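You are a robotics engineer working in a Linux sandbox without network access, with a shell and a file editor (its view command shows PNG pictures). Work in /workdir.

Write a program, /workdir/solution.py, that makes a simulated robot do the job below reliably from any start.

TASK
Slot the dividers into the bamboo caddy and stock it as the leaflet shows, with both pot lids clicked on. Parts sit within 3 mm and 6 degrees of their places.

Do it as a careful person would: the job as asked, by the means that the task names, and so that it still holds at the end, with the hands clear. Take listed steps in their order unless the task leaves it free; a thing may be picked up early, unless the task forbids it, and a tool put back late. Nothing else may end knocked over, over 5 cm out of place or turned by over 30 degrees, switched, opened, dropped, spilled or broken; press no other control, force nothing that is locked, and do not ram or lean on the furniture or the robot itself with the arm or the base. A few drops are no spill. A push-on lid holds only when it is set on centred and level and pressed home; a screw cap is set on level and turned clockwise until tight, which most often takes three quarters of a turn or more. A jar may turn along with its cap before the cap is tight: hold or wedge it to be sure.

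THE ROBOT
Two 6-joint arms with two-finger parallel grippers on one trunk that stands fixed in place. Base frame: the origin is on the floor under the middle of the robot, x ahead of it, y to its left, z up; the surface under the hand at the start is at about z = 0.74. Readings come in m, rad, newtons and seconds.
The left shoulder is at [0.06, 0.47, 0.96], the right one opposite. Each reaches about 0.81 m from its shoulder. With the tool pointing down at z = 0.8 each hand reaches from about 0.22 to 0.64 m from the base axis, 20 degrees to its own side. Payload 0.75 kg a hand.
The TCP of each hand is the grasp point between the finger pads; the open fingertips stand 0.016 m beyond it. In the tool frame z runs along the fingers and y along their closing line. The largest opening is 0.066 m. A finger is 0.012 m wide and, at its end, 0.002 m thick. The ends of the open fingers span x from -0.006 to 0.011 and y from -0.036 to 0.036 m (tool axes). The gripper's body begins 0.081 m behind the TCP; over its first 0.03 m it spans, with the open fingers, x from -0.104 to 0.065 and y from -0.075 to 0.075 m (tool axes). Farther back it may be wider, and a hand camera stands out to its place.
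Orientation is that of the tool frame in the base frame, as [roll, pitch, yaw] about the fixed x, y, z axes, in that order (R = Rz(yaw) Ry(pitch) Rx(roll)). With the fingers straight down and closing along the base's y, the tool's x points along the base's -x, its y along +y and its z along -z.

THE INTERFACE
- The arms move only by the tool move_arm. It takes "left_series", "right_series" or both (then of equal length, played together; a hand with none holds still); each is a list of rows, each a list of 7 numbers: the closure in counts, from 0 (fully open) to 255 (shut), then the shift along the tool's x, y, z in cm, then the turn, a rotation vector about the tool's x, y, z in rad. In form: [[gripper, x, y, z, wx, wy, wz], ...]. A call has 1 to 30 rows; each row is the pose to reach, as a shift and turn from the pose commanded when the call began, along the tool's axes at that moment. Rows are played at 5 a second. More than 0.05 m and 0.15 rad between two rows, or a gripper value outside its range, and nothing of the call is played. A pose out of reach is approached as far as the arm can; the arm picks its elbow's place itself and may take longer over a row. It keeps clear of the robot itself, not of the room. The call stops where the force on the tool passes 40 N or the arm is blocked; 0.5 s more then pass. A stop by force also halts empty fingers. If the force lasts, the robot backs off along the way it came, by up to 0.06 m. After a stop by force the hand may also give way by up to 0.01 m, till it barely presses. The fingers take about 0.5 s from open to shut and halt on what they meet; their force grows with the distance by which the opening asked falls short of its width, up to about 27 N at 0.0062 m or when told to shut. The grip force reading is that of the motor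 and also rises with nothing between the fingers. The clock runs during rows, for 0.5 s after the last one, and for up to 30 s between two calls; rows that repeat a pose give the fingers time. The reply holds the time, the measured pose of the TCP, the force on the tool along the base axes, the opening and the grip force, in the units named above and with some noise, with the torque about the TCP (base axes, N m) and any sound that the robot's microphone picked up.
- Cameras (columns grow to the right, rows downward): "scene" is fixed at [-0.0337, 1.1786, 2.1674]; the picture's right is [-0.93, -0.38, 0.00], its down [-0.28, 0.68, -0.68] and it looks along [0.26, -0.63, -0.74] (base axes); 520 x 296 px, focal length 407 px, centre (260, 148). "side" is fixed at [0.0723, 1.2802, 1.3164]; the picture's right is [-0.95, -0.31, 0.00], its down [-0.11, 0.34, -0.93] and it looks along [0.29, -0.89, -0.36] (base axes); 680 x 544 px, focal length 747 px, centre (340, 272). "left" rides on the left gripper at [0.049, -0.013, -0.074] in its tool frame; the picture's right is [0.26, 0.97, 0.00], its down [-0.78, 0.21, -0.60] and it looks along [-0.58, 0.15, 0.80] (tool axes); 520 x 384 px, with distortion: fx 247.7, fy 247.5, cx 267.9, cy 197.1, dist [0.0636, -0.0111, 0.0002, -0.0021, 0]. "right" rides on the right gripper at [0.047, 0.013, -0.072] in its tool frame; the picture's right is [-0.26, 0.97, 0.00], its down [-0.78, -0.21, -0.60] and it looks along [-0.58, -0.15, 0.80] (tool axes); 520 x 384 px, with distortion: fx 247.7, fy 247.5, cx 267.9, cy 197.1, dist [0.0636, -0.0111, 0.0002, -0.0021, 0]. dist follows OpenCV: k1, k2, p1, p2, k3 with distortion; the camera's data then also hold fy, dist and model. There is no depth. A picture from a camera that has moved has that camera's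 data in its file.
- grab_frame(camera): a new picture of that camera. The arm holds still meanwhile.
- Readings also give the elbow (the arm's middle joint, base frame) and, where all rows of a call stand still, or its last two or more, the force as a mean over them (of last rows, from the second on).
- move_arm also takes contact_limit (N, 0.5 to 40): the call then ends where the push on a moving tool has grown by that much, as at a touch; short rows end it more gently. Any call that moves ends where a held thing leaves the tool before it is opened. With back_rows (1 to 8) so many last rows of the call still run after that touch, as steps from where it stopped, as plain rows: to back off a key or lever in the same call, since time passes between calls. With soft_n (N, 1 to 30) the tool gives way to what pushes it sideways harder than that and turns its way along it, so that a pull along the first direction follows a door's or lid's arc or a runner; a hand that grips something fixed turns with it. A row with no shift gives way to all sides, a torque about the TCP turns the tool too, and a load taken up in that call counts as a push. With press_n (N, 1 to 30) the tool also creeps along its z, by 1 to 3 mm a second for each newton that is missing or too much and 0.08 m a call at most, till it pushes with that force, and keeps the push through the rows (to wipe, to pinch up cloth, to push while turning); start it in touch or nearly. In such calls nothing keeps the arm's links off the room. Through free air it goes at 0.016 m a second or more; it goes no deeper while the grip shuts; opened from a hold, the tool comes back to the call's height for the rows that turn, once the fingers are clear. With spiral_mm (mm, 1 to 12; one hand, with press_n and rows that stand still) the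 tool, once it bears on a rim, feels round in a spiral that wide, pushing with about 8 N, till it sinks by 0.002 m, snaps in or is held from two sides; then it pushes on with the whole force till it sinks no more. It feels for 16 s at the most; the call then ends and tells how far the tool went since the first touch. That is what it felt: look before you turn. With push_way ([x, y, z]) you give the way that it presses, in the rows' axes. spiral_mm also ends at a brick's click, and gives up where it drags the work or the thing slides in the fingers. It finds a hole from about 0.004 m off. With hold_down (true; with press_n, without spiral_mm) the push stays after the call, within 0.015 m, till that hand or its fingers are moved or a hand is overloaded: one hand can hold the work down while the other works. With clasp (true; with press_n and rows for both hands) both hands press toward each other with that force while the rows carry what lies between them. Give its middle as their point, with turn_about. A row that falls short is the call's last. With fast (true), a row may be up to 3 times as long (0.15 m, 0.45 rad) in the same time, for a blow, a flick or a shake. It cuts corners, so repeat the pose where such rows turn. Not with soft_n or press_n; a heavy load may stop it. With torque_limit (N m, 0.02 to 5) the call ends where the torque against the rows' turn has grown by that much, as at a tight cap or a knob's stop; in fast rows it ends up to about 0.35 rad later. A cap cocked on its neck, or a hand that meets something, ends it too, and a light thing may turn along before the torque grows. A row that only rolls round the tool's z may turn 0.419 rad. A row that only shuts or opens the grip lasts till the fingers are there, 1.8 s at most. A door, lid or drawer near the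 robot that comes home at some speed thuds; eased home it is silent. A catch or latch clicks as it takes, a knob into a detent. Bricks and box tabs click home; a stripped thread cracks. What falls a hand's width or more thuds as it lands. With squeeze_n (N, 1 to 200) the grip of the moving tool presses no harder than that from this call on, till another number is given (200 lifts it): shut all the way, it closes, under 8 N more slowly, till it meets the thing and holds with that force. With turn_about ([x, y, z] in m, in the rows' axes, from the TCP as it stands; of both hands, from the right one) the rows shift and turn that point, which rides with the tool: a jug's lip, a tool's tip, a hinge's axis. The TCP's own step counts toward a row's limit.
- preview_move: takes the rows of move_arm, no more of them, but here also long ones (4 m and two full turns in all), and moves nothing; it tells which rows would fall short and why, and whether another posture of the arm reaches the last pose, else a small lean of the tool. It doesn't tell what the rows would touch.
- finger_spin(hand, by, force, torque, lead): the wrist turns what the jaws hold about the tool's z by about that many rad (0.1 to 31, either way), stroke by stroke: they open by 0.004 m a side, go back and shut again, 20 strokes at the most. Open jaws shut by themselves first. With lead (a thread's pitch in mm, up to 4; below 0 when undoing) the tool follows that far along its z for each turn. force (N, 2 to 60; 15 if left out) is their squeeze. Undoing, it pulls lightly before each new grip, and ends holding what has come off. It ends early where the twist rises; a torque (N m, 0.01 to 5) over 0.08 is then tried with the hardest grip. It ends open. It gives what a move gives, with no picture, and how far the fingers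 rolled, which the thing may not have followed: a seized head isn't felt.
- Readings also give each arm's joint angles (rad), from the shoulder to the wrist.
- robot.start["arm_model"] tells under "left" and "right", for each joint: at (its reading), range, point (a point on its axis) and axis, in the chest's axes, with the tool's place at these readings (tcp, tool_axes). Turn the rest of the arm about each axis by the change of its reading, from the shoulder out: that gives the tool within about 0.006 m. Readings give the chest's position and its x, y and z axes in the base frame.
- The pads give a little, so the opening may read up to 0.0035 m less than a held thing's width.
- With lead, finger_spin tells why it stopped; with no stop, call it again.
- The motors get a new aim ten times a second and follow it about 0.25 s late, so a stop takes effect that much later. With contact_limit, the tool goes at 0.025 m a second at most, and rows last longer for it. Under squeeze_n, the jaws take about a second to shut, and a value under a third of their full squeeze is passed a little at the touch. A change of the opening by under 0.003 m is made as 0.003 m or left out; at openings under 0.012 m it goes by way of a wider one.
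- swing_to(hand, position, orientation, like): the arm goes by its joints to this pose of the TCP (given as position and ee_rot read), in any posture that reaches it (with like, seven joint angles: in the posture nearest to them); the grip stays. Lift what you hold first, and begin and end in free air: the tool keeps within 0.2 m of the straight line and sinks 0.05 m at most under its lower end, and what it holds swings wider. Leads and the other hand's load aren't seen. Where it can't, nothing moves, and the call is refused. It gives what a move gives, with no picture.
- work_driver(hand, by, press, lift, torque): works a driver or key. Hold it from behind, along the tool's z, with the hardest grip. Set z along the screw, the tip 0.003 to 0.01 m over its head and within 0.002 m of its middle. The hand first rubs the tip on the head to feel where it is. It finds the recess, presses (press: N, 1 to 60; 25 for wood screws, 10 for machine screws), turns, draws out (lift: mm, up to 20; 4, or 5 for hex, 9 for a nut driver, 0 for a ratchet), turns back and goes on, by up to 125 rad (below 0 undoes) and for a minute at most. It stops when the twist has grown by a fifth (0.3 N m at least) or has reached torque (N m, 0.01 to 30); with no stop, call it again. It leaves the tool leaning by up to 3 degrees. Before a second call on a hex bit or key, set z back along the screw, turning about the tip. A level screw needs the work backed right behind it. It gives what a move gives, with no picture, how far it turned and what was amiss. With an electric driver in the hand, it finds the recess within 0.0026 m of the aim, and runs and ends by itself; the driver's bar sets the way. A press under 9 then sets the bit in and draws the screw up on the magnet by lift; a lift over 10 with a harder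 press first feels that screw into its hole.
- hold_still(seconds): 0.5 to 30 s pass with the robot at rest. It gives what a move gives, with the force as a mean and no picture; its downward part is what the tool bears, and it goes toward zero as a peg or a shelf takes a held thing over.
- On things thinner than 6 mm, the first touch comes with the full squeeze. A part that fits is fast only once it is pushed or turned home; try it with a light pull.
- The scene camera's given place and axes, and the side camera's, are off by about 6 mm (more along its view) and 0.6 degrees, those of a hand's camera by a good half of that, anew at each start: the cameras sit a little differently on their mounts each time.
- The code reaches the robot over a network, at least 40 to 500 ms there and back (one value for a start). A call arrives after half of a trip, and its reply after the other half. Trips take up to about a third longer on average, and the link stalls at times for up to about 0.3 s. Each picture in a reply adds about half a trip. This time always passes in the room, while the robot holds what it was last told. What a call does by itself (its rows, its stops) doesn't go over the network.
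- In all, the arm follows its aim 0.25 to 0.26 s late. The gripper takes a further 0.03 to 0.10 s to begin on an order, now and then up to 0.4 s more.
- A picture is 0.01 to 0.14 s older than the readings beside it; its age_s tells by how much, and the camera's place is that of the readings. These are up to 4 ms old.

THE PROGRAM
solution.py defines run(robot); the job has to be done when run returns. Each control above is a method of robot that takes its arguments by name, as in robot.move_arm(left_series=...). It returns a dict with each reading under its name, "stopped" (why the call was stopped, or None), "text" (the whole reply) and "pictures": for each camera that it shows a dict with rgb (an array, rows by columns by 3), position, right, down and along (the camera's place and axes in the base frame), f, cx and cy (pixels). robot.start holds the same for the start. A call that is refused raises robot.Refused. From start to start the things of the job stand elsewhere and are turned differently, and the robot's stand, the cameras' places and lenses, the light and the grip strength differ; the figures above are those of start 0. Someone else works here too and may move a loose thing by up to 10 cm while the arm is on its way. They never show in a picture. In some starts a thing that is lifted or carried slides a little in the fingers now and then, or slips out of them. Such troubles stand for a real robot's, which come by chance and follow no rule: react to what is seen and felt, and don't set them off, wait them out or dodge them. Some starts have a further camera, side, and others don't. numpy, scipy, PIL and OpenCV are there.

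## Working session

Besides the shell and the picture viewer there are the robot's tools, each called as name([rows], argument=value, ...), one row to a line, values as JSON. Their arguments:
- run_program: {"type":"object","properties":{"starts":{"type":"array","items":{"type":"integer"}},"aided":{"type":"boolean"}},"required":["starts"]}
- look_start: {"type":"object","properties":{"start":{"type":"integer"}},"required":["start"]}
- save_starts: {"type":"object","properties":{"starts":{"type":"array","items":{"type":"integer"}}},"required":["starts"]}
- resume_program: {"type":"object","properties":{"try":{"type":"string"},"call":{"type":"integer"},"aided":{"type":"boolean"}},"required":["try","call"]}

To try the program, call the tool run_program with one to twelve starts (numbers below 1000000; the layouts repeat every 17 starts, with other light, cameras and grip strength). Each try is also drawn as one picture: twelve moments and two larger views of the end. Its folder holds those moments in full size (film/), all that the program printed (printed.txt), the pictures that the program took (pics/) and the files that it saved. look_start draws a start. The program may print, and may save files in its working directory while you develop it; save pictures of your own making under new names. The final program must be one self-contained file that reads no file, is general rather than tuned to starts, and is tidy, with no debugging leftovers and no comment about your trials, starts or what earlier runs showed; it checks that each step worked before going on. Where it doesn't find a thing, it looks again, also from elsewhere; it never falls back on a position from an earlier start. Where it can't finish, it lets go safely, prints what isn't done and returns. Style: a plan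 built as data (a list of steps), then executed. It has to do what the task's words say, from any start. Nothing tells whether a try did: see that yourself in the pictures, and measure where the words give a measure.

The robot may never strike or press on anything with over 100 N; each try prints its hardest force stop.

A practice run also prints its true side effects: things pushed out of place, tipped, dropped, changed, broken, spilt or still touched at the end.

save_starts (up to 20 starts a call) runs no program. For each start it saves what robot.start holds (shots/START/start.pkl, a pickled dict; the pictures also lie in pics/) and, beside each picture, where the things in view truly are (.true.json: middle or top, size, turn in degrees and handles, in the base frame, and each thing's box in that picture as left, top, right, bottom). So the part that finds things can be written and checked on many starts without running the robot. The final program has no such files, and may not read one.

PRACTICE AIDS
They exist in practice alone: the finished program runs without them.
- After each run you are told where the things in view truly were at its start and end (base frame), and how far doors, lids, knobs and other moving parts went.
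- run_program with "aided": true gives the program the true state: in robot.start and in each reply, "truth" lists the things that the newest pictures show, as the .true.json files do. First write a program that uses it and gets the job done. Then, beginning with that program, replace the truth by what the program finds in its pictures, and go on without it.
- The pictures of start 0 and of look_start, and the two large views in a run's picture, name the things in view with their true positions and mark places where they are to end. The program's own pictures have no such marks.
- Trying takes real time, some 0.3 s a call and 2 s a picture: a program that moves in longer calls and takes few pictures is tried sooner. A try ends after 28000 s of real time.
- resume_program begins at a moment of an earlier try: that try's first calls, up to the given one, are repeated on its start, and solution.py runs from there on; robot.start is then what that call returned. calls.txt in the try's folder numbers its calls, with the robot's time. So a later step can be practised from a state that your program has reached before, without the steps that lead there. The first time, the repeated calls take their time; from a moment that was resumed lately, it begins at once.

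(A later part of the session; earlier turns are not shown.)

```bash
cd /workdir && cat src/c_vision.py
```

```text
# ---------------------------------------------------------------- pictures

OPPONENT = np.array([[1, 1, 1], [1, -1, 0], [0.5, 0.5, -1]], np.float32).T * np.float32([1 / 3, 1, 1])
GRID = 4 * MM
GRID_X, GRID_Y = np.meshgrid(np.arange(0.1, 0.95, GRID), np.arange(-0.72, 0.72, GRID))


def tones(rgb):
    """Brightness and two hue values, all logarithmic and zero for the table."""
    return np.log((np.maximum(rgb, 0) + 0.08) / 1.08).astype(np.float32) @ OPPONENT


def hue_gap(seen, expected, noise):
    """Squared difference of hue and saturation, in units of what light and noise do to them."""
    strength = length(expected[..., 1:])
    way = unit(expected[..., 1:] + 1e-6)
    gap = seen[..., 1:] - expected[..., 1:]
    paler = (gap * way).sum(-1) / (noise + 0.18 * strength)
    other = (gap[..., 0] * way[..., 1] - gap[..., 1] * way[..., 0]) / (noise + 0.03 * strength)
    return paler ** 2 + other ** 2


def camera_pose(picture):
    axes = np.array([picture["right"], picture["down"], picture["along"]]).T
    return frame(picture["position"], Rotation.from_matrix(axes).as_rotvec())


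class View:
    """A hand camera's picture, freed from distortion and scaled to the table's colour."""

    def __init__(self, side, picture, mount, opening, blinds):
        self.side, self.mount, self.blinds = side, mount, blinds
        self.hand = Thing("fingers", "fingers", "hand", fingers(round(opening / MM, 1)), base=np.eye(4), carrier=side)
        camera = camera_pose(picture)
        self.joints = backward(side, camera @ inverse(mount))
        self.lens = np.array([[picture["f"], 0, picture["cx"] - 0.5],
                              [0, picture.get("fy", picture["f"]), picture["cy"] - 0.5], [0, 0, 1]])
        self.size = picture["rgb"].shape[1::-1]
        maps = cv2.initUndistortRectifyMap(self.lens, np.array(picture.get("dist", np.zeros(5)), float), None,
                                           self.lens, self.size, cv2.CV_32FC1)
        self.rgb = cv2.remap(picture["rgb"].astype(np.float32), *maps, cv2.INTER_CUBIC)
        self.framed = cv2.erode(cv2.remap(np.ones(self.size[::-1], np.uint8), *maps, cv2.INTER_NEAREST),
                                np.ones((5, 5)), borderValue=0) > 0
        self.clear = self.framed & ~self.outline(self.hand.shape, inverse(mount), margin=8)
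        self.rgb /= self.table_colour(camera)

    def project(self, points):
        image = points @ self.lens.T
        return image[..., :2] / np.maximum(image[..., 2:], 1e-3)

    def rays(self, pixels):
        return np.concatenate([pixels, np.ones(pixels.shape[:-1] + (1,))], -1) @ inverse(self.lens).T

    def outline(self, shape, pose, margin):
        """The pixels that a shape covers, at a pose in the camera's frame."""
        mask = np.zeros(self.size[::-1], np.uint8)
        for solid in shape.solids:
            points = place(pose, solid.edges[:, 0])
            points = points[points[:, Z] > 4 * MM]
            if len(points) > 2:
                cv2.fillConvexPoly(mask, cv2.convexHull(self.project(points).astype(np.int32)), 1)
        return cv2.dilate(mask, np.ones((2 * margin + 1,) * 2)) > 0

    def sample(self, image, pixels):
        pixels = pixels.astype(np.float32)
        return cv2.remap(image.astype(np.float32), pixels[..., 0], pixels[..., 1], cv2.INTER_LINEAR)

    def table_colour(self, camera):
        """The median of the grey pixels where the table should be."""
        rows, columns = np.nonzero(self.clear[::4, ::4])
        rays = self.rays(4 * np.stack([columns, rows], -1)) @ camera[:3, :3].T
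        spots = camera[:3, 3] + rays * (TABLE_Z - camera[Z, 3]) / np.minimum(rays[:, Z:], -1e-3)
        rgb = self.rgb[4 * rows, 4 * columns]
        grey = (np.ptp(rgb, axis=1) < 0.25 * rgb.max(1)) & (rgb.max(1) > 45)
        on_top = grey & (np.abs(spots[:, :2] - (0.45, 0)) < (0.22, 0.58)).all(1)
        return np.median(rgb[on_top if on_top.sum() > 100 else grey if grey.any() else ...], 0)

    def likeness(self, colour):
        """How much each pixel looks like a colour, from 0 to 1; print is whatever is brighter or more colourful than the table."""
        seen = tones(cv2.GaussianBlur(self.rgb, (0, 0), 0.8))
        if colour == "print":
            return np.clip((np.maximum(seen[..., 0], length(seen[..., 1:])) - 0.08) / 0.11, 0, 1)
        expected = tones(np.array(COLOURS[colour]))
        brighter = seen[..., 0] - expected[0]
        odd = np.maximum(brighter - 0.15, -brighter - (0.35 if colour == "white" else 0.7)).clip(0) / 0.08
        return np.exp(-0.25 * (hue_gap(seen, expected, 0.014) + odd ** 2)).astype(np.float32)

    def from_above(self, image, camera, height, fine=1):
        """An image of this view laid onto the level grid at a height, with so many pixels to a cell."""
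        pitch, first = GRID / fine, (1 / fine - 1) * GRID / 2
        cells = np.array([[pitch, 0, GRID_X.min() + first], [0, pitch, GRID_Y.min() + first], [0, 0, height], [0, 0, 1]])
        return cv2.warpPerspective(image.astype(np.float32), self.lens @ inverse(camera)[:3] @ cells,
                                   tuple(fine * n for n in GRID_X.shape[::-1]), flags=cv2.INTER_LINEAR | cv2.WARP_INVERSE_MAP)


# --------------------------------------------------- what the robot believes

# Standard deviations: of an arm's model (offset, sag and wobble of the joints, the camera's mount) ...
JOINT_OFFSET = np.array([1, 1, 1, 4, 4, 4]) * DEG
JOINT_SAG = np.array([0, 1.5, 1.5, 3, 3, 3]) * DEG
JOINT_WOBBLE = np.array([0.06, 0.06, 0.06, 0.12, 0.12, 0.12]) * DEG
MOUNT_ERROR = np.array([3 * MM, 3 * MM, 6 * MM, 0.2 * DEG, 0.2 * DEG, 0.35 * DEG])


def spread(flat, height, lean, yaw):
    """Standard deviations of a pose, from mm and degrees."""
    return np.array([flat * MM, flat * MM, height * MM, lean * DEG, lean * DEG, yaw * DEG])


# ... and of what one picture tells about a thing that is NEAR, however many edges it shows.
PICTURE_ERROR = spread(0.15, 0.3, 0.2, 0.1)
NEAR = 0.2
TRIALS = np.random.default_rng(0).normal(size=(3000, 6))
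SIDE_STEP = 2
TELLING = np.array([0.15, 1, 1])  # brightness tells less about an edge than hue does
SEEN = 0.4
ROUND = ("bottle", "pot", "lid")


@dataclass(eq=False)
class Thing:
    name: str
    kind: str
    colour: str
    shape: Shape
    slot: slice = None      # its error's place in the filter's state
    base: np.ndarray = None  # its pose in its carrier's frame; None until it is found
    carrier: object = None   # None for the table, a side for that hand, or another thing
    last: np.ndarray = None  # its pose when it was lost


class Edges:
    """The visible edges of one thing in one picture, and the picture's own edges near them."""

    def __init__(self, view, thing, poses, up, doubt):
        pose = poses[thing]
        local = thing.shape.edges
        point = place(pose, local[:, 0])
        step, first, second = np.moveaxis(local[:, 1:] @ pose[:3, :3].T, 1, 0)
        front = [(normal * point).sum(1) < 0 for normal in (first, second)]
        pixel = view.project(point)
        tangent = view.project(point + step) - pixel
        keep = (front[0] != front[1]) | (front[0] & front[1] & ((first * second).sum(1) < 0.6))
        keep &= (point[:, Z] > 0.02) & (pixel > 0).all(1) & (pixel < np.array(view.size) - 1).all(1)
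        keep &= np.arange(len(point)) * 0.618034 % 1 < length(tangent) / 4
        if thing.kind == "fingers":
            keep &= local[:, 0, Z] > -0.02
        elif thing.carrier not in SIDES:
            keep &= local[:, 0, Z] > 3 * MM
        local, point, pixel, tangent = local[keep, 0], point[keep], pixel[keep], unit(tangent[keep])
        across = tangent[:, ::-1] * (1, -1)

        offsets = np.array([0, -SIDE_STEP, SIDE_STEP])[:, None, None]
        depth, colour = self.render(view.rays(pixel + offsets * across).reshape(-1, 3), poses, up)
        depth, expected = depth.reshape(3, -1), tones(colour).reshape(3, -1, 3)[1:]
        keep = (depth[0] > point[:, Z] - 1.5 * MM) & (depth.min(0) > point[:, Z] - 0.02)
        keep &= length(expected[1] - expected[0]) > 0.12
        keep &= view.framed[pixel[:, 1].astype(int), pixel[:, 0].astype(int)]
        local, point, pixel, tangent, across = (a[keep] for a in (local, point, pixel, tangent, across))
        self.count = len(point)
        if not self.count:
            return

        pull = across * np.diag(view.lens)[:2] / point[:, Z:]
        pull = np.column_stack([pull, -(pull * point[:, :2]).sum(1) / point[:, Z]]) @ pose[:3, :3]
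        self.slopes = np.hstack([pull, np.cross(local, pull)])
        self.doubt = np.sqrt(np.einsum("ni,ij,nj->n", self.slopes, doubt, self.slopes))
        self.pixel, self.across = pixel, across
        self.search(view, pixel, tangent, across, expected[:, keep], fickle=thing.colour in ("black", "walnut"))

    @staticmethod
    def render(rays, poses, up):
        """Depth and shaded colour along the camera's rays."""
        depth, colour = np.full(len(rays), np.inf), np.ones(rays.shape)
        for thing, pose in poses.items():
            back = inverse(pose)
            hit, paint, normal = thing.shape.cast(back[:3, 3], rays @ back[:3, :3].T)
            nearer = hit < depth
            depth[nearer] = hit[nearer]
            shade = 0.72 + 0.28 * normal[nearer] @ back[:3, :3] @ up if thing.kind != "fingers" else np.ones(nearer.sum())
            colour[nearer] = paint[nearer] * shade[:, None]
        return depth, colour

    def search(self, view, pixel, tangent, across, expected, fickle):
        """Find the steps in colour across each edge, and rate them against the expected colours.

        A fickle thing may look brighter or darker than its background, as gloss and shade have it.
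        """
        reach = int(min(55, 3 * self.doubt.max() + 3)) + SIDE_STEP + 1
        steps = np.arange(-reach, reach + 1)
        lines = pixel[:, None] + steps[:, None] * across[:, None]
        profile = np.mean([view.sample(view.rgb, lines + k * tangent[:, None]) for k in (-1.5, 0, 1.5)], 0)
        change = length(gaussian_filter1d(profile @ OPPONENT, 0.8, axis=1, order=1) * (1, 1.3, 1.3))
        inner = np.arange(SIDE_STEP + 1, len(steps) - SIDE_STEP - 1)
        before, peak, after = (change[:, inner + k] for k in (-1, 0, 1))
        self.offsets = steps[inner] + np.clip((before - after) / (2 * (before - 2 * peak + after) - 1e-9), -0.5, 0.5)
        seen = [tones(profile[:, inner + k]) for k in (-SIDE_STEP, SIDE_STEP)]
        expected = expected[:, :, None]
        contrast, wanted = seen[1] - seen[0], expected[1] - expected[0]
        agreement = (contrast * wanted) @ TELLING / (wanted ** 2 @ TELLING)
        if fickle:
            agreement = np.maximum(agreement, -0.7 * agreement)
        self.quality = ((peak >= before) & (peak > after) & (peak > 0.012)) * np.clip(2.5 * agreement, 0, 1)
        self.quality *= np.exp(-0.12 * (hue_gap(seen[0], expected[0], 0.06) + hue_gap(seen[1], expected[1], 0.06)))
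        too_dark = np.maximum(expected[0], expected[1])[..., 0] - np.maximum(seen[0], seen[1])[..., 0]
        self.quality *= np.clip((1.4 - too_dark) / 0.3, 0, 1)
        self.distinct = (length(wanted[..., 1:]) > 0.1) | (np.abs(wanted[..., 0]) > 0.4)

    def best_guess(self, doubt):
        """The shift, out of many within the doubt, that lays most edges on edges of the picture."""
        blur = max(1.0, 0.2 * np.median(self.doubt))
        worth = blur * 2.5 * gaussian_filter1d(self.quality * np.where(self.distinct, 1, 1 / blur ** 2), blur, axis=1)
        worth = np.pad(np.minimum(worth, 0.7), ((0, 0), (1, 1)))
        shifts = 1.2 * TRIALS @ np.linalg.cholesky(doubt + 1e-12 * np.eye(6)).T
        columns = np.clip(np.round(shifts @ self.slopes.T).astype(int) + worth.shape[1] // 2, 0, worth.shape[1] - 1)
        return shifts[(worth[np.arange(self.count), columns].mean(1) - 0.004 * length(TRIALS) ** 2).argmax()]

    def match(self, shift, narrowing):
        """Information and pull on the thing's pose, from the edges near where a shift would put it."""
        width = np.clip(self.doubt * narrowing, 0.7, 12)[:, None]
        weight = self.quality * np.exp(-0.5 * ((self.offsets - (self.slopes @ shift)[:, None]) / width) ** 2)
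        weight *= np.where(self.distinct, 1, np.minimum(1, (1.2 / width) ** 2))
        self.support = np.average(weight.sum(1) > 0.15, weights=np.where(self.distinct[:, 0], 1, 0.4))
        weight /= (weight.sum(1, keepdims=True) + 0.25) * (1.5 * width) ** 2
        self.weight = weight
        return self.slopes.T @ (self.slopes * weight.sum(1)[:, None]), self.slopes.T @ (weight * self.offsets).sum(1)


class World:
    """The filter: poses of the things, and how each arm truly stands for given readings."""

    def __init__(self, things):
        self.things = things
        arm = np.concatenate([JOINT_OFFSET, JOINT_SAG, JOINT_WOBBLE, MOUNT_ERROR])
        self.arm_slot = {side: np.arange(24).reshape(4, 6) + 24 * i for i, side in enumerate(SIDES)}
        for i, thing in enumerate(things):
            thing.slot = slice(48 + 6 * i, 54 + 6 * i)
        self.cov = np.diag(np.concatenate([arm, arm, np.zeros(6 * len(things))]) ** 2)
        self.state = np.zeros(len(self.cov))
        self.joints = {side: np.zeros(6) for side in SIDES}
        self.pictured, self.openings = dict(self.joints), dict.fromkeys(SIDES, 0.0)

    def joint_error(self, side, joints, state=None):
        """What has to be added to the joints' readings."""
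        state = self.state if state is None else state
        offset, sag, wobble, _ = np.moveaxis(state[..., self.arm_slot[side]], -2, 0)
        heights = (forward(side, joints[..., None, :] + 0.01 * np.eye(7, 6)) @ (-0.02, 0, -0.09, 1))[..., Z]
        return offset + wobble + sag * (heights[..., 6:] - heights[..., :6]) / 0.01

    def tool(self, side, joints=None, state=None):
        joints = self.joints[side] if joints is None else joints
        return forward(side, joints + self.joint_error(side, joints, state))

    def joints_for(self, side, tool):
        """The readings at which a hand truly has a pose."""
        joints = backward(side, tool)
        return joints - self.joint_error(side, joints - self.joint_error(side, joints))

    def camera(self, view, state=None):
        state = self.state if state is None else state
        return self.tool(view.side, view.joints, state) @ view.mount @ nudge(state[..., self.arm_slot[view.side][3]])

    def local(self, thing, state=None):
        """A thing's pose in its carrier's frame."""
        state = self.state if state is None else state
        return thing.base if thing.slot is None else thing.base @ nudge(state[..., thing.slot])

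    def pose(self, thing, view=None, state=None):
        own = self.local(thing, state)
        if thing.carrier in SIDES:
            return self.tool(thing.carrier, view.joints if view and view.side == thing.carrier else None, state) @ own
        return own if thing.carrier is None else self.pose(thing.carrier, view, state) @ own

    def place_on(self, carrier, pose):
        """A pose in the base frame, from one on a thing or on the table."""
        return pose if carrier is None else self.pose(carrier) @ pose

    def knows(self, thing):
        return thing.base is not None and (not isinstance(thing.carrier, Thing) or self.knows(thing.carrier))

    def found(self):
        return [thing for thing in self.things if self.knows(thing)]

    def riders(self, thing):
        """What stands in or on a thing, directly or not."""
        direct = [other for other in self.things if other.carrier is thing and other.base is not None]
        return direct + [rider for other in direct for rider in self.riders(other)]

    def blinds(self, side):
        """The parts of the robot that may be in a hand's way or view: its platform and the other hand."""
        other = OTHER[side]
        return [Thing("robot", "robot", "hand", shape, base=pose) for shape, pose in (
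            (PLATFORM, on_table(0, 0)), (HAND_BODY, self.tool(other)),
            (fingers(round(self.openings[other] / MM)), self.tool(other)))]

    def scene(self, view, state=None):
        """Everything that a picture may show, with its pose in the camera's frame."""
        back = inverse(self.camera(view, state))
        return {thing: back @ self.pose(thing, view, state) for thing in self.found() + [view.hand] + view.blinds}

    def shows(self, view, thing, points):
        """The pixels of some points of a thing, and which of them nothing hides."""
        poses = self.scene(view)
        points = place(poses[thing], points)
        pixels = view.project(points)
        seen = (points[:, Z] > 0.02) & (view.sample(view.framed, pixels[None])[0] > 0.99)
        depth, _ = Edges.render(view.rays(pixels[seen]), poses, np.zeros(3))
        seen[seen] = depth > points[seen, Z] - 2 * MM
        return pixels, seen

    def put(self, thing, pose, doubt, carrier=None, axes=np.eye(4)):
        """Start the belief about a thing afresh, from a pose in the base frame."""
        holder = np.eye(4) if carrier is None else self.tool(carrier) if carrier in SIDES else self.pose(carrier)
        thing.base, thing.carrier = inverse(holder) @ pose, carrier
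        self.state[thing.slot] = self.cov[thing.slot] = self.cov[:, thing.slot] = 0
        self.loosen(thing, doubt, axes)

    def lose(self, thing):
        """Give up the belief about a thing, but remember where it was."""
        thing.last, thing.base, thing.carrier = self.pose(thing), None, None

    def turn(self, thing, angle):
        """Count a symmetric thing's yaw from another side of it."""
        change = np.eye(len(self.state))
        change[thing.slot, thing.slot] = block_diag(*[about(Z, -angle)[:3, :3]] * 2)
        thing.base, self.state, self.cov = thing.base @ about(Z, angle), change @ self.state, change @ self.cov @ change.T

    def loosen(self, thing, doubt, axes=np.eye(4)):
        """Add to the doubt about a thing's pose, along and about some axes given in its own frame."""
        steps = step_of(axes @ nudge(1e-3 * np.diag(doubt)) @ inverse(axes)) * 1e3
        steps[:, 5] *= thing.kind not in ROUND
        self.cov[thing.slot, thing.slot] += steps.T @ steps

    def arrive(self, view):
        """The wobble of the last picture fades as the joints move on."""
        wobble = self.arm_slot[view.side][2]
        left = np.exp(-length(view.joints - self.pictured[view.side]) / 0.5)
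        self.pictured[view.side] = view.joints
        self.state[wobble] *= left
        self.cov[wobble] *= left
        self.cov[:, wobble] *= left
        self.cov[wobble, wobble] += (1 - left ** 2) * JOINT_WOBBLE ** 2

    def linearised(self, view, things):
        """How the things' poses, as the camera sees them, change with the state."""
        states = self.state + 1e-5 * np.eye(len(self.state) + 1, len(self.state))
        back = inverse(self.camera(view, states))
        poses = [back @ self.pose(thing, view, states) for thing in things]
        return np.vstack([step_of(inverse(pose[-1]) @ pose[:-1]).T / 1e-5 for pose in poses])

    def update(self, slopes, information, pull, slack):
        """Fold in a measurement of poses in the camera's frame, given in information form."""
        shared = self.cov @ slopes.T
        gain = shared @ inverse(np.eye(len(slopes)) + information @ (slopes @ shared + slack))
        self.state += gain @ pull
        self.cov -= gain @ information @ shared.T
        self.cov = (self.cov + self.cov.T) / 2

    def find_fingers(self, views):
        """Learn a camera's mount from the fingers, which alone stay put in all its pictures."""
        blend = copy.copy(views[0])
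        blend.rgb = np.median([view.rgb for view in views], 0)
        hand, slot = blend.hand, self.arm_slot[blend.side][3]
        for _ in range(2):
            self.cov[np.ix_(slot, slot)] = np.diag(MOUNT_ERROR ** 2)
            support = self.measure(blend, [hand]).get(hand, 0)
        return support

    def measure(self, view, things):
        """Fit things to a picture's edges. Gives the share of edges found, for each thing in view."""
        self.arrive(view)
        support = {}
        while things:
            edges, measurement = self.fit(view, things)
            support.update({thing: found.support for thing, found in edges.items()})
            things = [thing for thing in edges if support[thing] >= SEEN]
            if things and len(things) == len(edges):
                self.update(*measurement)
                break
        return support

    def refit(self, view, thing, support, doubt, axes=np.eye(4)):
        """Fit a thing again as if it had jumped, and keep that if it explains the picture clearly better."""
        before = self.state.copy(), self.cov.copy()
        self.loosen(thing, doubt, axes)
        again = self.measure(view, [thing]).get(thing, 0)
        if again > max(support + 0.12, SEEN):
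            return again
        self.state, self.cov = before
        return support

    def fit(self, view, things):
        """Pull the things' edges onto the picture's, within an ever narrower band."""
        state, edges, measurement = self.state, {}, None
        slopes = dict(zip(things, np.split(self.linearised(view, things), len(things))))
        doubts = {thing: slopes[thing] @ self.cov @ slopes[thing].T for thing in things}
        for narrowings in (np.geomspace(0.4, 0.15, 6), np.geomspace(0.25, 0.04, 10), np.geomspace(0.06, 0.01, 6)):
            poses, up = self.scene(view, state), self.camera(view, state)[Z, :3]
            edges = {thing: Edges(view, thing, poses, up, doubts[thing]) for thing in things}
            edges = {thing: found for thing, found in edges.items() if found.count >= 15}
            if not edges:
                break
            stacked = np.vstack([slopes[thing] for thing in edges])
            slack = np.diag(np.concatenate([PICTURE_ERROR * max(1, length(poses[thing][:3, 3]) / NEAR) for thing in edges]) ** 2)
            prior = stacked @ self.cov @ stacked.T + slack
            start = stacked @ (state - self.state)
            shift = start if measurement else np.concatenate([edges[thing].best_guess(doubts[thing]) for thing in edges])
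            for narrowing in narrowings:
                parts = [found.match(own, narrowing)
                         for found, own in zip(edges.values(), (shift - start).reshape(-1, 6))]
                information = block_diag(*[part[0] for part in parts])
                pull = np.concatenate([part[1] for part in parts]) + information @ start
                push = np.linalg.solve(np.eye(len(prior)) + information @ prior, pull)
                shift = prior @ push
            state = self.state + self.cov @ stacked.T @ push
            measurement = stacked, information, pull, slack
        return edges, measurement


def make_things():
    things = [Thing("caddy", "caddy", "bamboo", CADDY), Thing("leaflet", "leaflet", "print", LEAFLET)]
    for rest, shape, divider, slots in (("long", LONG_REST, LONG_DIVIDER, {"": 0}),
                                        ("short", SHORT_REST, SHORT_DIVIDER, {" 1": -1, " 2": 0, " 3": 1})):
        holder = Thing(f"{rest} rest", "rest", "walnut", shape)
        things += [holder] + [Thing(f"{rest} divider{number}", "divider", "walnut", divider, carrier=holder,
                                    base=frame((0, slot * REST_PITCH * MM, REST_FLOOR * MM)))
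                              for number, slot in slots.items()]
    things += [Thing(name, "bottle", colour, bottle(colour)) for name, colour in
               (("shampoo", "blue"), ("conditioner", "yellow"), ("shower gel", "green"), ("lotion", "pink"))]
    things += [Thing(name, "box", colour, carton(colour)) for name, colour in
               (("shower cap box", "purple"), ("bath cube box", "orange"))]
    things += [Thing(name, "pot", colour, pot(colour)) for name, colour in (("swab pot", "white"), ("pad pot", "black"))]
    return things + [Thing(f"lid {i}", "lid", "beech", LID) for i in (1, 2)]
```

```bash
cd /workdir && cat src/d_search.py src/e_arm.py
```

```text
# ---------------------------------------------------------- finding things

ON_TABLE = spread(4, 0.2, 0.05, 4)
IN_REST = np.array([2 * MM, 0.4 * MM, 0.2 * MM, 2 * DEG, 0.1 * DEG, 0.3 * DEG])
YAW_PERIOD = {"box": 90, "divider": 180, "rest": 180, "caddy": 180}


def coverage(world, view, height):
    """How well a picture shows each cell of the level grid at a height."""
    camera = world.camera(view)
    clear = view.framed.copy()
    for blind in [view.hand] + view.blinds:
        clear &= ~view.outline(blind.shape, inverse(camera) @ world.pose(blind, view), margin=4)
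    away = np.dstack([GRID_X, GRID_Y, np.full(GRID_X.shape, height)]) - camera[:3, 3]
    return view.from_above(clear, camera, height) * (away @ camera[:3, Z] > 0.03) * np.minimum(0.25 / length(away), 1) ** 3


def colour_layers(world, colour, views, heights):
    """For each cell of the level grid at each height, how far the pictures agree that it has the colour."""
    layers = np.zeros((2,) + GRID_X.shape + (len(heights),), np.float32)
    for view in views:
        likeness = view.likeness(colour)
        for level, height in enumerate(TABLE_Z + heights):
            weight = coverage(world, view, height)
            layers[..., level] += (view.from_above(likeness, world.camera(view), height) - 0.4) * weight, weight
    return layers[0] / (layers[1] + 0.03)


def rim_scores(world, shape, views):
    """For each cell of the level grid, how clearly the pictures show a pot's round rim about it."""
    height, lines, weights = TABLE_Z + shape.height, 0, 0.03
    for view in views:
        laid = view.from_above(tones(view.rgb)[..., 0], world.camera(view), height, fine=3)
        slope = cv2.Scharr(laid, -1, 1, 0) + 1j * cv2.Scharr(laid, -1, 0, 1)
        line = (slope ** 2 / (np.abs(slope) ** 2 + 1)).reshape(len(GRID_X), 3, -1, 3).mean((1, 3))
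        weight = coverage(world, view, height)
        lines, weights = lines + line * weight, weights + weight
    steps = np.arange(-7, 8) * GRID
    spoke = steps + 1j * steps[:, None]
    ring = np.exp(-0.5 * ((np.abs(spoke) - shape.high[X] + MM) / (2 * MM)) ** 2)
    ring = ring / ring.sum() * np.exp(2j * np.angle(spoke))
    return sum(cv2.filter2D(part(lines / weights), -1, part(ring)) for part in (np.real, np.imag))


def stencil(world, thing, heights, yaw):
    """Weights that count a thing's cross sections for it and the band round them against it."""
    parts = world.riders(thing) if thing.kind == "rest" else []
    cells = int(max(part.shape.radius for part in parts + [thing]) / GRID) + 6
    steps = np.arange(-cells, cells + 1) * GRID
    points = np.stack(np.meshgrid(steps, steps, heights), -1) @ about(Z, yaw)[:3, :3]
    gap = np.min([thing.shape.distance(points)] + [p.shape.distance(place(inverse(p.base), points)) for p in parts], 0)
    if thing.kind == "caddy":
        gap = (np.abs(points[..., :2]) - thing.shape.high[:2]).max(-1)
    inside, band = np.clip(0.5 - gap / GRID, 0, 1), (gap > 4 * MM) & (gap < 16 * MM)
    if thing.kind == "leaflet":
        beside, behind = np.abs(points[..., X]) - thing.shape.high[X], points[..., Y] - thing.shape.low[Y]
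        inside = (beside < 0) * (behind > 0) * np.exp(-behind / 0.15)
        band = ((np.abs(behind - 0.01) < 0.03) & (beside < 0.05) & (inside == 0)) * np.where(beside > 0, 2, 1)
    return (inside / inside.sum() - band / band.sum()).astype(np.float32)


def shape_scores(world, thing, views):
    """For each cell of the level grid, how well a thing's colour fills its shape there, and at which yaw."""
    top = 0.042 if thing.kind == "rest" and world.riders(thing) else min(thing.shape.height, 0.09)
    heights = top * np.array([0.2, 0.45, 0.7, 0.92])
    yaws = np.arange(0, YAW_PERIOD.get(thing.kind, 1), 4 if thing.shape.radius > 0.05 else 10) * DEG
    if thing.kind == "leaflet":
        heights, yaws = np.zeros(1), np.arange(-130, -50, 3) * DEG
    layers, scores = colour_layers(world, thing.colour, views, heights), []
    for yaw in yaws:
        weights = stencil(world, thing, heights, yaw)
        rim = len(weights) // 2
        scores.append(cv2.matchTemplate(np.pad(layers, ((rim, rim), (rim, rim), (0, 0))), weights, cv2.TM_CCORR))
    return np.max(scores, 0), yaws[np.argmax(scores, 0)]


def candidates(world, thing, views, around=None, reach=np.inf):
    """Free poses on the table at which the pictures may show a thing, the best first."""
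    if thing.colour == "black":
        scores, yaws = rim_scores(world, thing.shape, views), np.zeros(GRID_X.shape)
    else:
        scores, yaws = shape_scores(world, thing, views)
    cells = np.dstack([GRID_X, GRID_Y, np.full(GRID_X.shape, TABLE_Z)])
    free = length(cells[..., :2] - (0 if around is None else around[:2])) < reach
    free &= GRID_X > (0.55 if thing.kind == "leaflet" else 0.17)
    for other in world.found():
        if other.carrier is None:
            free &= (np.abs(place(inverse(world.pose(other)), cells)[..., :2]) > other.shape.high[:2] + 0.008).any(-1)
    for _ in range(4):
        cell = np.unravel_index((scores * free).argmax(), scores.shape)
        if scores[cell] * free[cell] < 0.08:
            return
        yield on_table(GRID_X[cell], GRID_Y[cell], yaws[cell])
        free &= length(cells - cells[cell]) > 0.025


def guess(world, thing, views):
    """Take the best candidate for a large thing as it is."""
    thing.base = None
    for pose in itertools.islice(candidates(world, thing, views), 1):
        world.put(thing, pose, ON_TABLE)


def clearest(world, things, views):
    """The pictures that show some things, those first that show most of them from nearest."""
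    def worth(view):
        share = np.mean([world.shows(view, thing, thing.shape.points[::3])[1].mean() for thing in things])
        return share / length(world.camera(view)[:3, 3] - world.pose(things[0])[:3, 3])
    worths = np.array([worth(view) for view in views])
    return [views[i] for i in np.argsort(-worths) if worths[i] > 0.25]


def identify(world, thing, views, around=None, reach=np.inf):
    """Find a thing, with whatever it carries: the first candidate whose edges the pictures bear out."""
    thing.base, thing.carrier = None, None
    before = world.state.copy(), world.cov.copy()
    for pose in candidates(world, thing, views, around, reach):
        if thing.last is not None:
            period = YAW_PERIOD.get(thing.kind, 1) * DEG
            pose = pose @ about(Z, period * np.round((yaw_of(thing.last) - yaw_of(pose)) / period))
        world.put(thing, pose, ON_TABLE)
        group = [thing] + world.riders(thing)
        supports = [np.mean(list(world.measure(view, group).values()) or [0]) for view in clearest(world, group, views)[:5]]
        if len(supports) >= 2 and np.median(supports) > 0.5:
            return True
        thing.base = None
        world.state, world.cov = (part.copy() for part in before)
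    return False


def calibrate(world, caddy, views):
    """Learn both arms' errors from pictures of the caddy; the second pass starts from the first one's result."""
    fresh = world.cov.copy()
    for doubt in (spread(15, 0.3, 0.05, 4), spread(8, 0.3, 0.05, 2)):
        world.cov = fresh.copy()
        world.put(caddy, world.pose(caddy), doubt)
        supports = {side: [0] for side in SIDES}
        for view in clearest(world, [caddy], views):
            supports[view.side].append(world.measure(view, [caddy]).get(caddy, 0))
    return all(np.sum(np.array(own) > 0.6) >= 3 for own in supports.values())


def surface_tones(world, thing, points, normals, views):
    """The tones that each picture shows at points on a thing's surface, and how well it sees them."""
    seen, weights = [], []
    for view in views:
        pixels, visible = world.shows(view, thing, points)
        away = (inverse(world.pose(thing, view)) @ world.camera(view))[:3, 3] - points
        seen.append(tones(view.sample(view.rgb, pixels[None])[0]))
        weights.append(visible * np.maximum((unit(away) * normals).sum(1) - 0.15, 0) / length(away))
    return np.array(seen), np.array(weights)


def plate_ahead(world, caddy, views):
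    """Evidence that the caddy's dark plate, not plain bamboo, is on its -y side; below zero for +y."""
    x, side, z = combinations(np.arange(-30, 31, 6), (-1, 1), (20, 24, 30, 34))
    points = np.column_stack([x, 58.5 * side, z]) * MM
    seen, weights = surface_tones(world, caddy, points, np.outer(side, (0, 1, 0)), views)
    plate_like = np.clip((0.3 - seen[..., 2] - seen[..., 1] / 2) / 0.25, -1, 1)
    return (weights * plate_like * -side).sum() / len(points)


def print_azimuth(world, thing, views):
    """Where the print is on a bottle or pot, as an angle round its own axis; None if no picture shows it."""
    angles = np.arange(180) * 2 * DEG
    half, heights = (60 * DEG, (26, 34, 46, 54)) if thing.kind == "bottle" else (42 * DEG, (42, 44, 46, 30, 33, 36))
    angle, z = combinations(angles, np.array(heights) * MM)
    normals = np.column_stack([np.cos(angle), np.sin(angle), 0 * z])
    seen, weights = surface_tones(world, thing, normals * thing.shape.high[X] + np.outer(z, (0, 0, 1)), normals, views)
    seen, weights = seen.reshape(len(views), 180, -1, 3), weights.reshape(len(views), 180, -1) ** 4
    if thing.kind == "bottle":
        body, label = tones(np.array([COLOURS[thing.colour], COLOURS["white"]]))[:, 1:]
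        inked = np.clip((seen[..., 1:] - body) @ (label - body) / length(label - body) ** 2, 0, 1)
        inked, weights = (inked * weights).sum((0, 2)), weights.sum((0, 2))
    else:
        darker = seen[..., 3:, 0].mean(-1) - seen[..., :3, 0].mean(-1)
        inked = np.clip(darker / 0.12 if thing.colour == "white" else -darker / 0.25, -0.5, 1.5)
        inked, weights = (inked * weights.min(-1)).sum(0), weights.min(-1).sum(0)
    vote = (inked - 0.5 * weights) / (weights + 0.3)
    scores = (np.abs(wrap(angles[:, None] - angles)) <= half) @ vote
    return angles[scores.argmax()] if scores.max() > 3 else None

# -------------------------------------------------------------------- arms

STIFFNESS = np.array([43, 265, 227, 10.4, 37.5, 10.4])  # N m for each rad
DROOP = np.array([0, 0.3, 0.45, 0, 0, 0]) * DEG
FRICTION = np.array([0.15, 0.2, 0.48, 0.19, 0.22, 0.15]) * DEG
LOAD_FRICTION = np.array([0, 2.15, 0, 0, 0, 0]) * DEG   # for each metre of reach
LANDING = np.array([0.07, 0.07, 0.15, 0.17, 0.17, 0.17]) * DEG  # the scatter of where a joint comes to rest
RUN_UP = np.array([0.35, 0.4, 0.5, 0.7, 0.7, 0.7]) * DEG
LEARNING = np.array([0.35, 0.6, 0.35, 0.3, 0.3, 0.3])
SMALLEST_MOVE = 0.015 * DEG
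JOINT_CHOICES = np.array(list(itertools.product((0, 1), repeat=6)))[1:]
LIFTING_JOINT = 1
ROUGHLY = spread(1, 1.5, 1, 1)
FULL_OPENING = 66 * MM
PRESS_STEP = 3  # N


class Trouble(Exception):
    """Something went wrong that calls for another look and another try."""


def jacobian(side, joints, held):
    """How a frame that rides with the tool shifts and turns with each joint, in its own axes."""
    poses = forward(side, joints + 1e-4 * np.eye(7, 6)) @ held
    return step_of(inverse(poses[6]) @ poses[:6]).T / 1e-4


def sparing_move(slopes, offset):
    """A move that makes up for an offset of the joints. A joint at rest stays put, so few joints land best."""
    moves = -np.linalg.pinv(slopes * JOINT_CHOICES[:, None]) @ slopes @ offset * JOINT_CHOICES
    left_over = length((offset + moves) @ slopes.T)
    return moves[(6 * left_over ** 2 + JOINT_CHOICES @ length(slopes.T * LANDING[:, None]) ** 2).argmin()]


def densified(side, path, shift, turn):
    """A path of joint angles after its first point, in steps that move the tool so far at most."""
    rows = []
    for start, end in zip(path, path[1:]):
        tools = forward(side, np.linspace(start, end, 9))
        steps = step_of(inverse(tools[:-1]) @ tools[1:])
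        count = 8 * max(length(steps[:, :3]).max() / shift, length(steps[:, 3:]).max() / turn)
        rows += list(np.linspace(start, end, int(count) + 2)[1:])
    return np.array(rows)


class Arm:
    """One arm. It aims past its joints' droop and friction, and learns both as it moves."""

    def __init__(self, robot, side, world):
        self.robot, self.side, self.world = robot, side, world
        self.counts, self.way, self.learnt, self.biases = 0, np.zeros(6), np.zeros((2, 6)), [np.zeros(6)]
        self.snaps = 0
        self.read(robot.start)
        self.mount = inverse(self.reading) @ camera_pose(robot.start["pictures"][side])
        self.aim, self.anchored = self.joints - self.lag(self.joints, self.way), False

    def read(self, reply):
        turn = Rotation.from_euler("xyz", reply[f"{self.side}_ee_rot"]).as_rotvec()
        self.reading = frame(reply[f"{self.side}_position"], turn)
        self.joints = self.world.joints[self.side] = backward(self.side, self.reading @ nudge(np.median(self.biases, 0)))
        self.opening = self.world.openings[self.side] = reply[f"{self.side}_gripper_width"]
        self.lift = reply[f"{self.side}_contact_force"][Z]

    def call(self, control, **arguments):
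        """Use one of the robot's controls, and listen for a snap."""
        try:
            reply = getattr(self.robot, control)(**arguments)
        except self.robot.Refused as refusal:
            raise Trouble(f"the {self.side} arm refused: {refusal}") from refusal
        self.snaps += "snap" in reply["text"] or "click" in reply["text"]
        return reply

    def picture(self):
        """A new view. The camera's place in it is the finest reading of the hand, so the others are matched to it."""
        picture = self.call("grab_frame", camera=self.side)["pictures"][self.side]
        view = View(self.side, picture, self.mount, self.opening, self.world.blinds(self.side))
        self.biases.append(step_of(inverse(self.reading) @ forward(self.side, view.joints)))
        self.joints = self.world.joints[self.side] = view.joints
        return view

    def anchor(self):
        """Rows count from the last aim; in free air this makes sure of what that aim is."""
        tool = forward(self.side, self.aim)
        self.read(self.call("swing_to", hand=self.side, position=tool[:3, 3].tolist(),
                            orientation=Rotation.from_matrix(tool[:3, :3]).as_euler("xyz").tolist(),
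                            like=np.insert(self.aim, 2, 0).tolist()))
        self.anchored = True

    def lag(self, joints, way):
        """How far the joints rest from their aim, having last turned one way or the other."""
        loaded = LOAD_FRICTION * length((forward(self.side, joints)[:3, 3] - shoulder_of(self.side))[:2])
        return DROOP + loaded - way * (FRICTION + loaded) + np.where(way > 0, *self.learnt)

    def play(self, aims, **options):
        """Send aims for the joints as rows, and wait for the arm to rest."""
        aims = [*densified(self.side, [self.aim, *aims], 0.046, 0.14), aims[-1], aims[-1]]
        while aims:
            part, aims = aims[:20], aims[20:]
            rows = step_of(inverse(forward(self.side, self.aim)) @ forward(self.side, np.array(part))) * np.repeat([100, 1], 3)
            reply = self.call("move_arm", **{f"{self.side}_series": [[self.counts, *row] for row in rows.tolist()]}, **options)
            self.read(reply)
            self.aim = part[-1]
            if reply["stopped"]:
                self.aim, self.way, self.anchored = self.joints, np.zeros(6), False
                raise Trouble(f"the {self.side} arm was stopped: {reply['stopped']}")

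    def follow(self, path, pace, learn=True):
        """Move the joints through a path, by about pace metres a row; a joint with no way to go is left alone."""
        aims, reached, aim, moved = [], self.joints, self.aim, np.zeros(6, bool)
        for joints in densified(self.side, [self.joints, *path], pace, 3 * pace):
            moving = np.abs(joints - reached) > SMALLEST_MOVE
            self.way = np.where(moving, np.sign(joints - reached), self.way)
            aim = np.where(moving, joints - self.lag(joints, self.way), aim)
            reached, moved = np.where(moving, joints, reached), moved | moving
            aims.append(aim)
        self.play(aims)
        miss = np.clip(self.joints - reached, -DEG, DEG)
        self.learnt += learn * LEARNING * moved * miss * [self.way > 0, self.way < 0]

    def reach(self, pose, held, limits=ROUGHLY, pace=5 * MM, learn=True):
        """Take a frame that rides with the tool straight to a pose; limits tell what matters. Gives its miss."""
        here = self.world.tool(self.side) @ held
        step = step_of(inverse(here) @ pose)
        shares = np.linspace(0, 1, int(length(step[:3]) / 0.02) + 2)[1:, None]
        path = self.world.joints_for(self.side, here @ nudge(shares * step) @ inverse(held))
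        move = sparing_move(jacobian(self.side, path[-1], held) / limits[:, None], self.joints - path[-1])
        self.follow(np.where(move != 0, path + shares * (self.joints + move - path[-1]), self.joints), pace, learn)
        return step_of(inverse(pose) @ self.world.tool(self.side) @ held)

    def trim(self, pose, held, limits, hover):
        """Hover over a pose, so that a dip takes an upright frame that rides with the tool through it."""
        exact = self.world.joints_for(self.side, pose @ inverse(held))
        slopes = jacobian(self.side, exact, held)
        exact[LIFTING_JOINT] += hover / slopes[Z, LIFTING_JOINT]
        swerve = slopes[:, LIFTING_JOINT] / slopes[Z, LIFTING_JOINT] * (np.arange(6) != Z)
        slopes = (slopes - np.outer(swerve, slopes[Z])) / limits[:, None]
        for tries in range(14):
            if length(slopes @ (self.joints - exact)) < 1.1 + 0.05 * tries:
                return
            move = sparing_move(slopes, self.joints - exact)
            run_up = self.joints + move + RUN_UP * np.sign(slopes[Z] + 1e-9) * (move != 0)
            self.follow([run_up, run_up, self.joints + move], 1.5 * MM)

    def dip(self, depth, held):
        """Lower an upright frame that rides with the tool, by the shoulder alone."""
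        turn = -depth / jacobian(self.side, self.joints, held)[Z, LIFTING_JOINT]
        self.follow([self.joints + turn * np.eye(6)[LIFTING_JOINT]], 2 * MM, learn=False)

    def press(self, held, force):
        """Push an upright frame straight down, up to a force or till something snaps, and ease off again."""
        aim, joints, snaps = self.aim, self.joints, self.snaps
        slopes = jacobian(self.side, joints, held)
        for _ in range(20):
            drift = slopes @ (self.joints - joints) * (np.arange(6) != Z)
            self.play([self.aim - PRESS_STEP * slopes[Z] / STIFFNESS - 0.5 * np.linalg.solve(slopes, drift)])
            if self.snaps > snaps or self.lift > force:
                break
        self.play([aim])

    def set_fingers(self, opening, squeeze=200):
        self.counts = int(round(255 * np.clip(1 - opening / FULL_OPENING, 0, 1)))
        self.play([self.aim] * 3, squeeze_n=squeeze)
```

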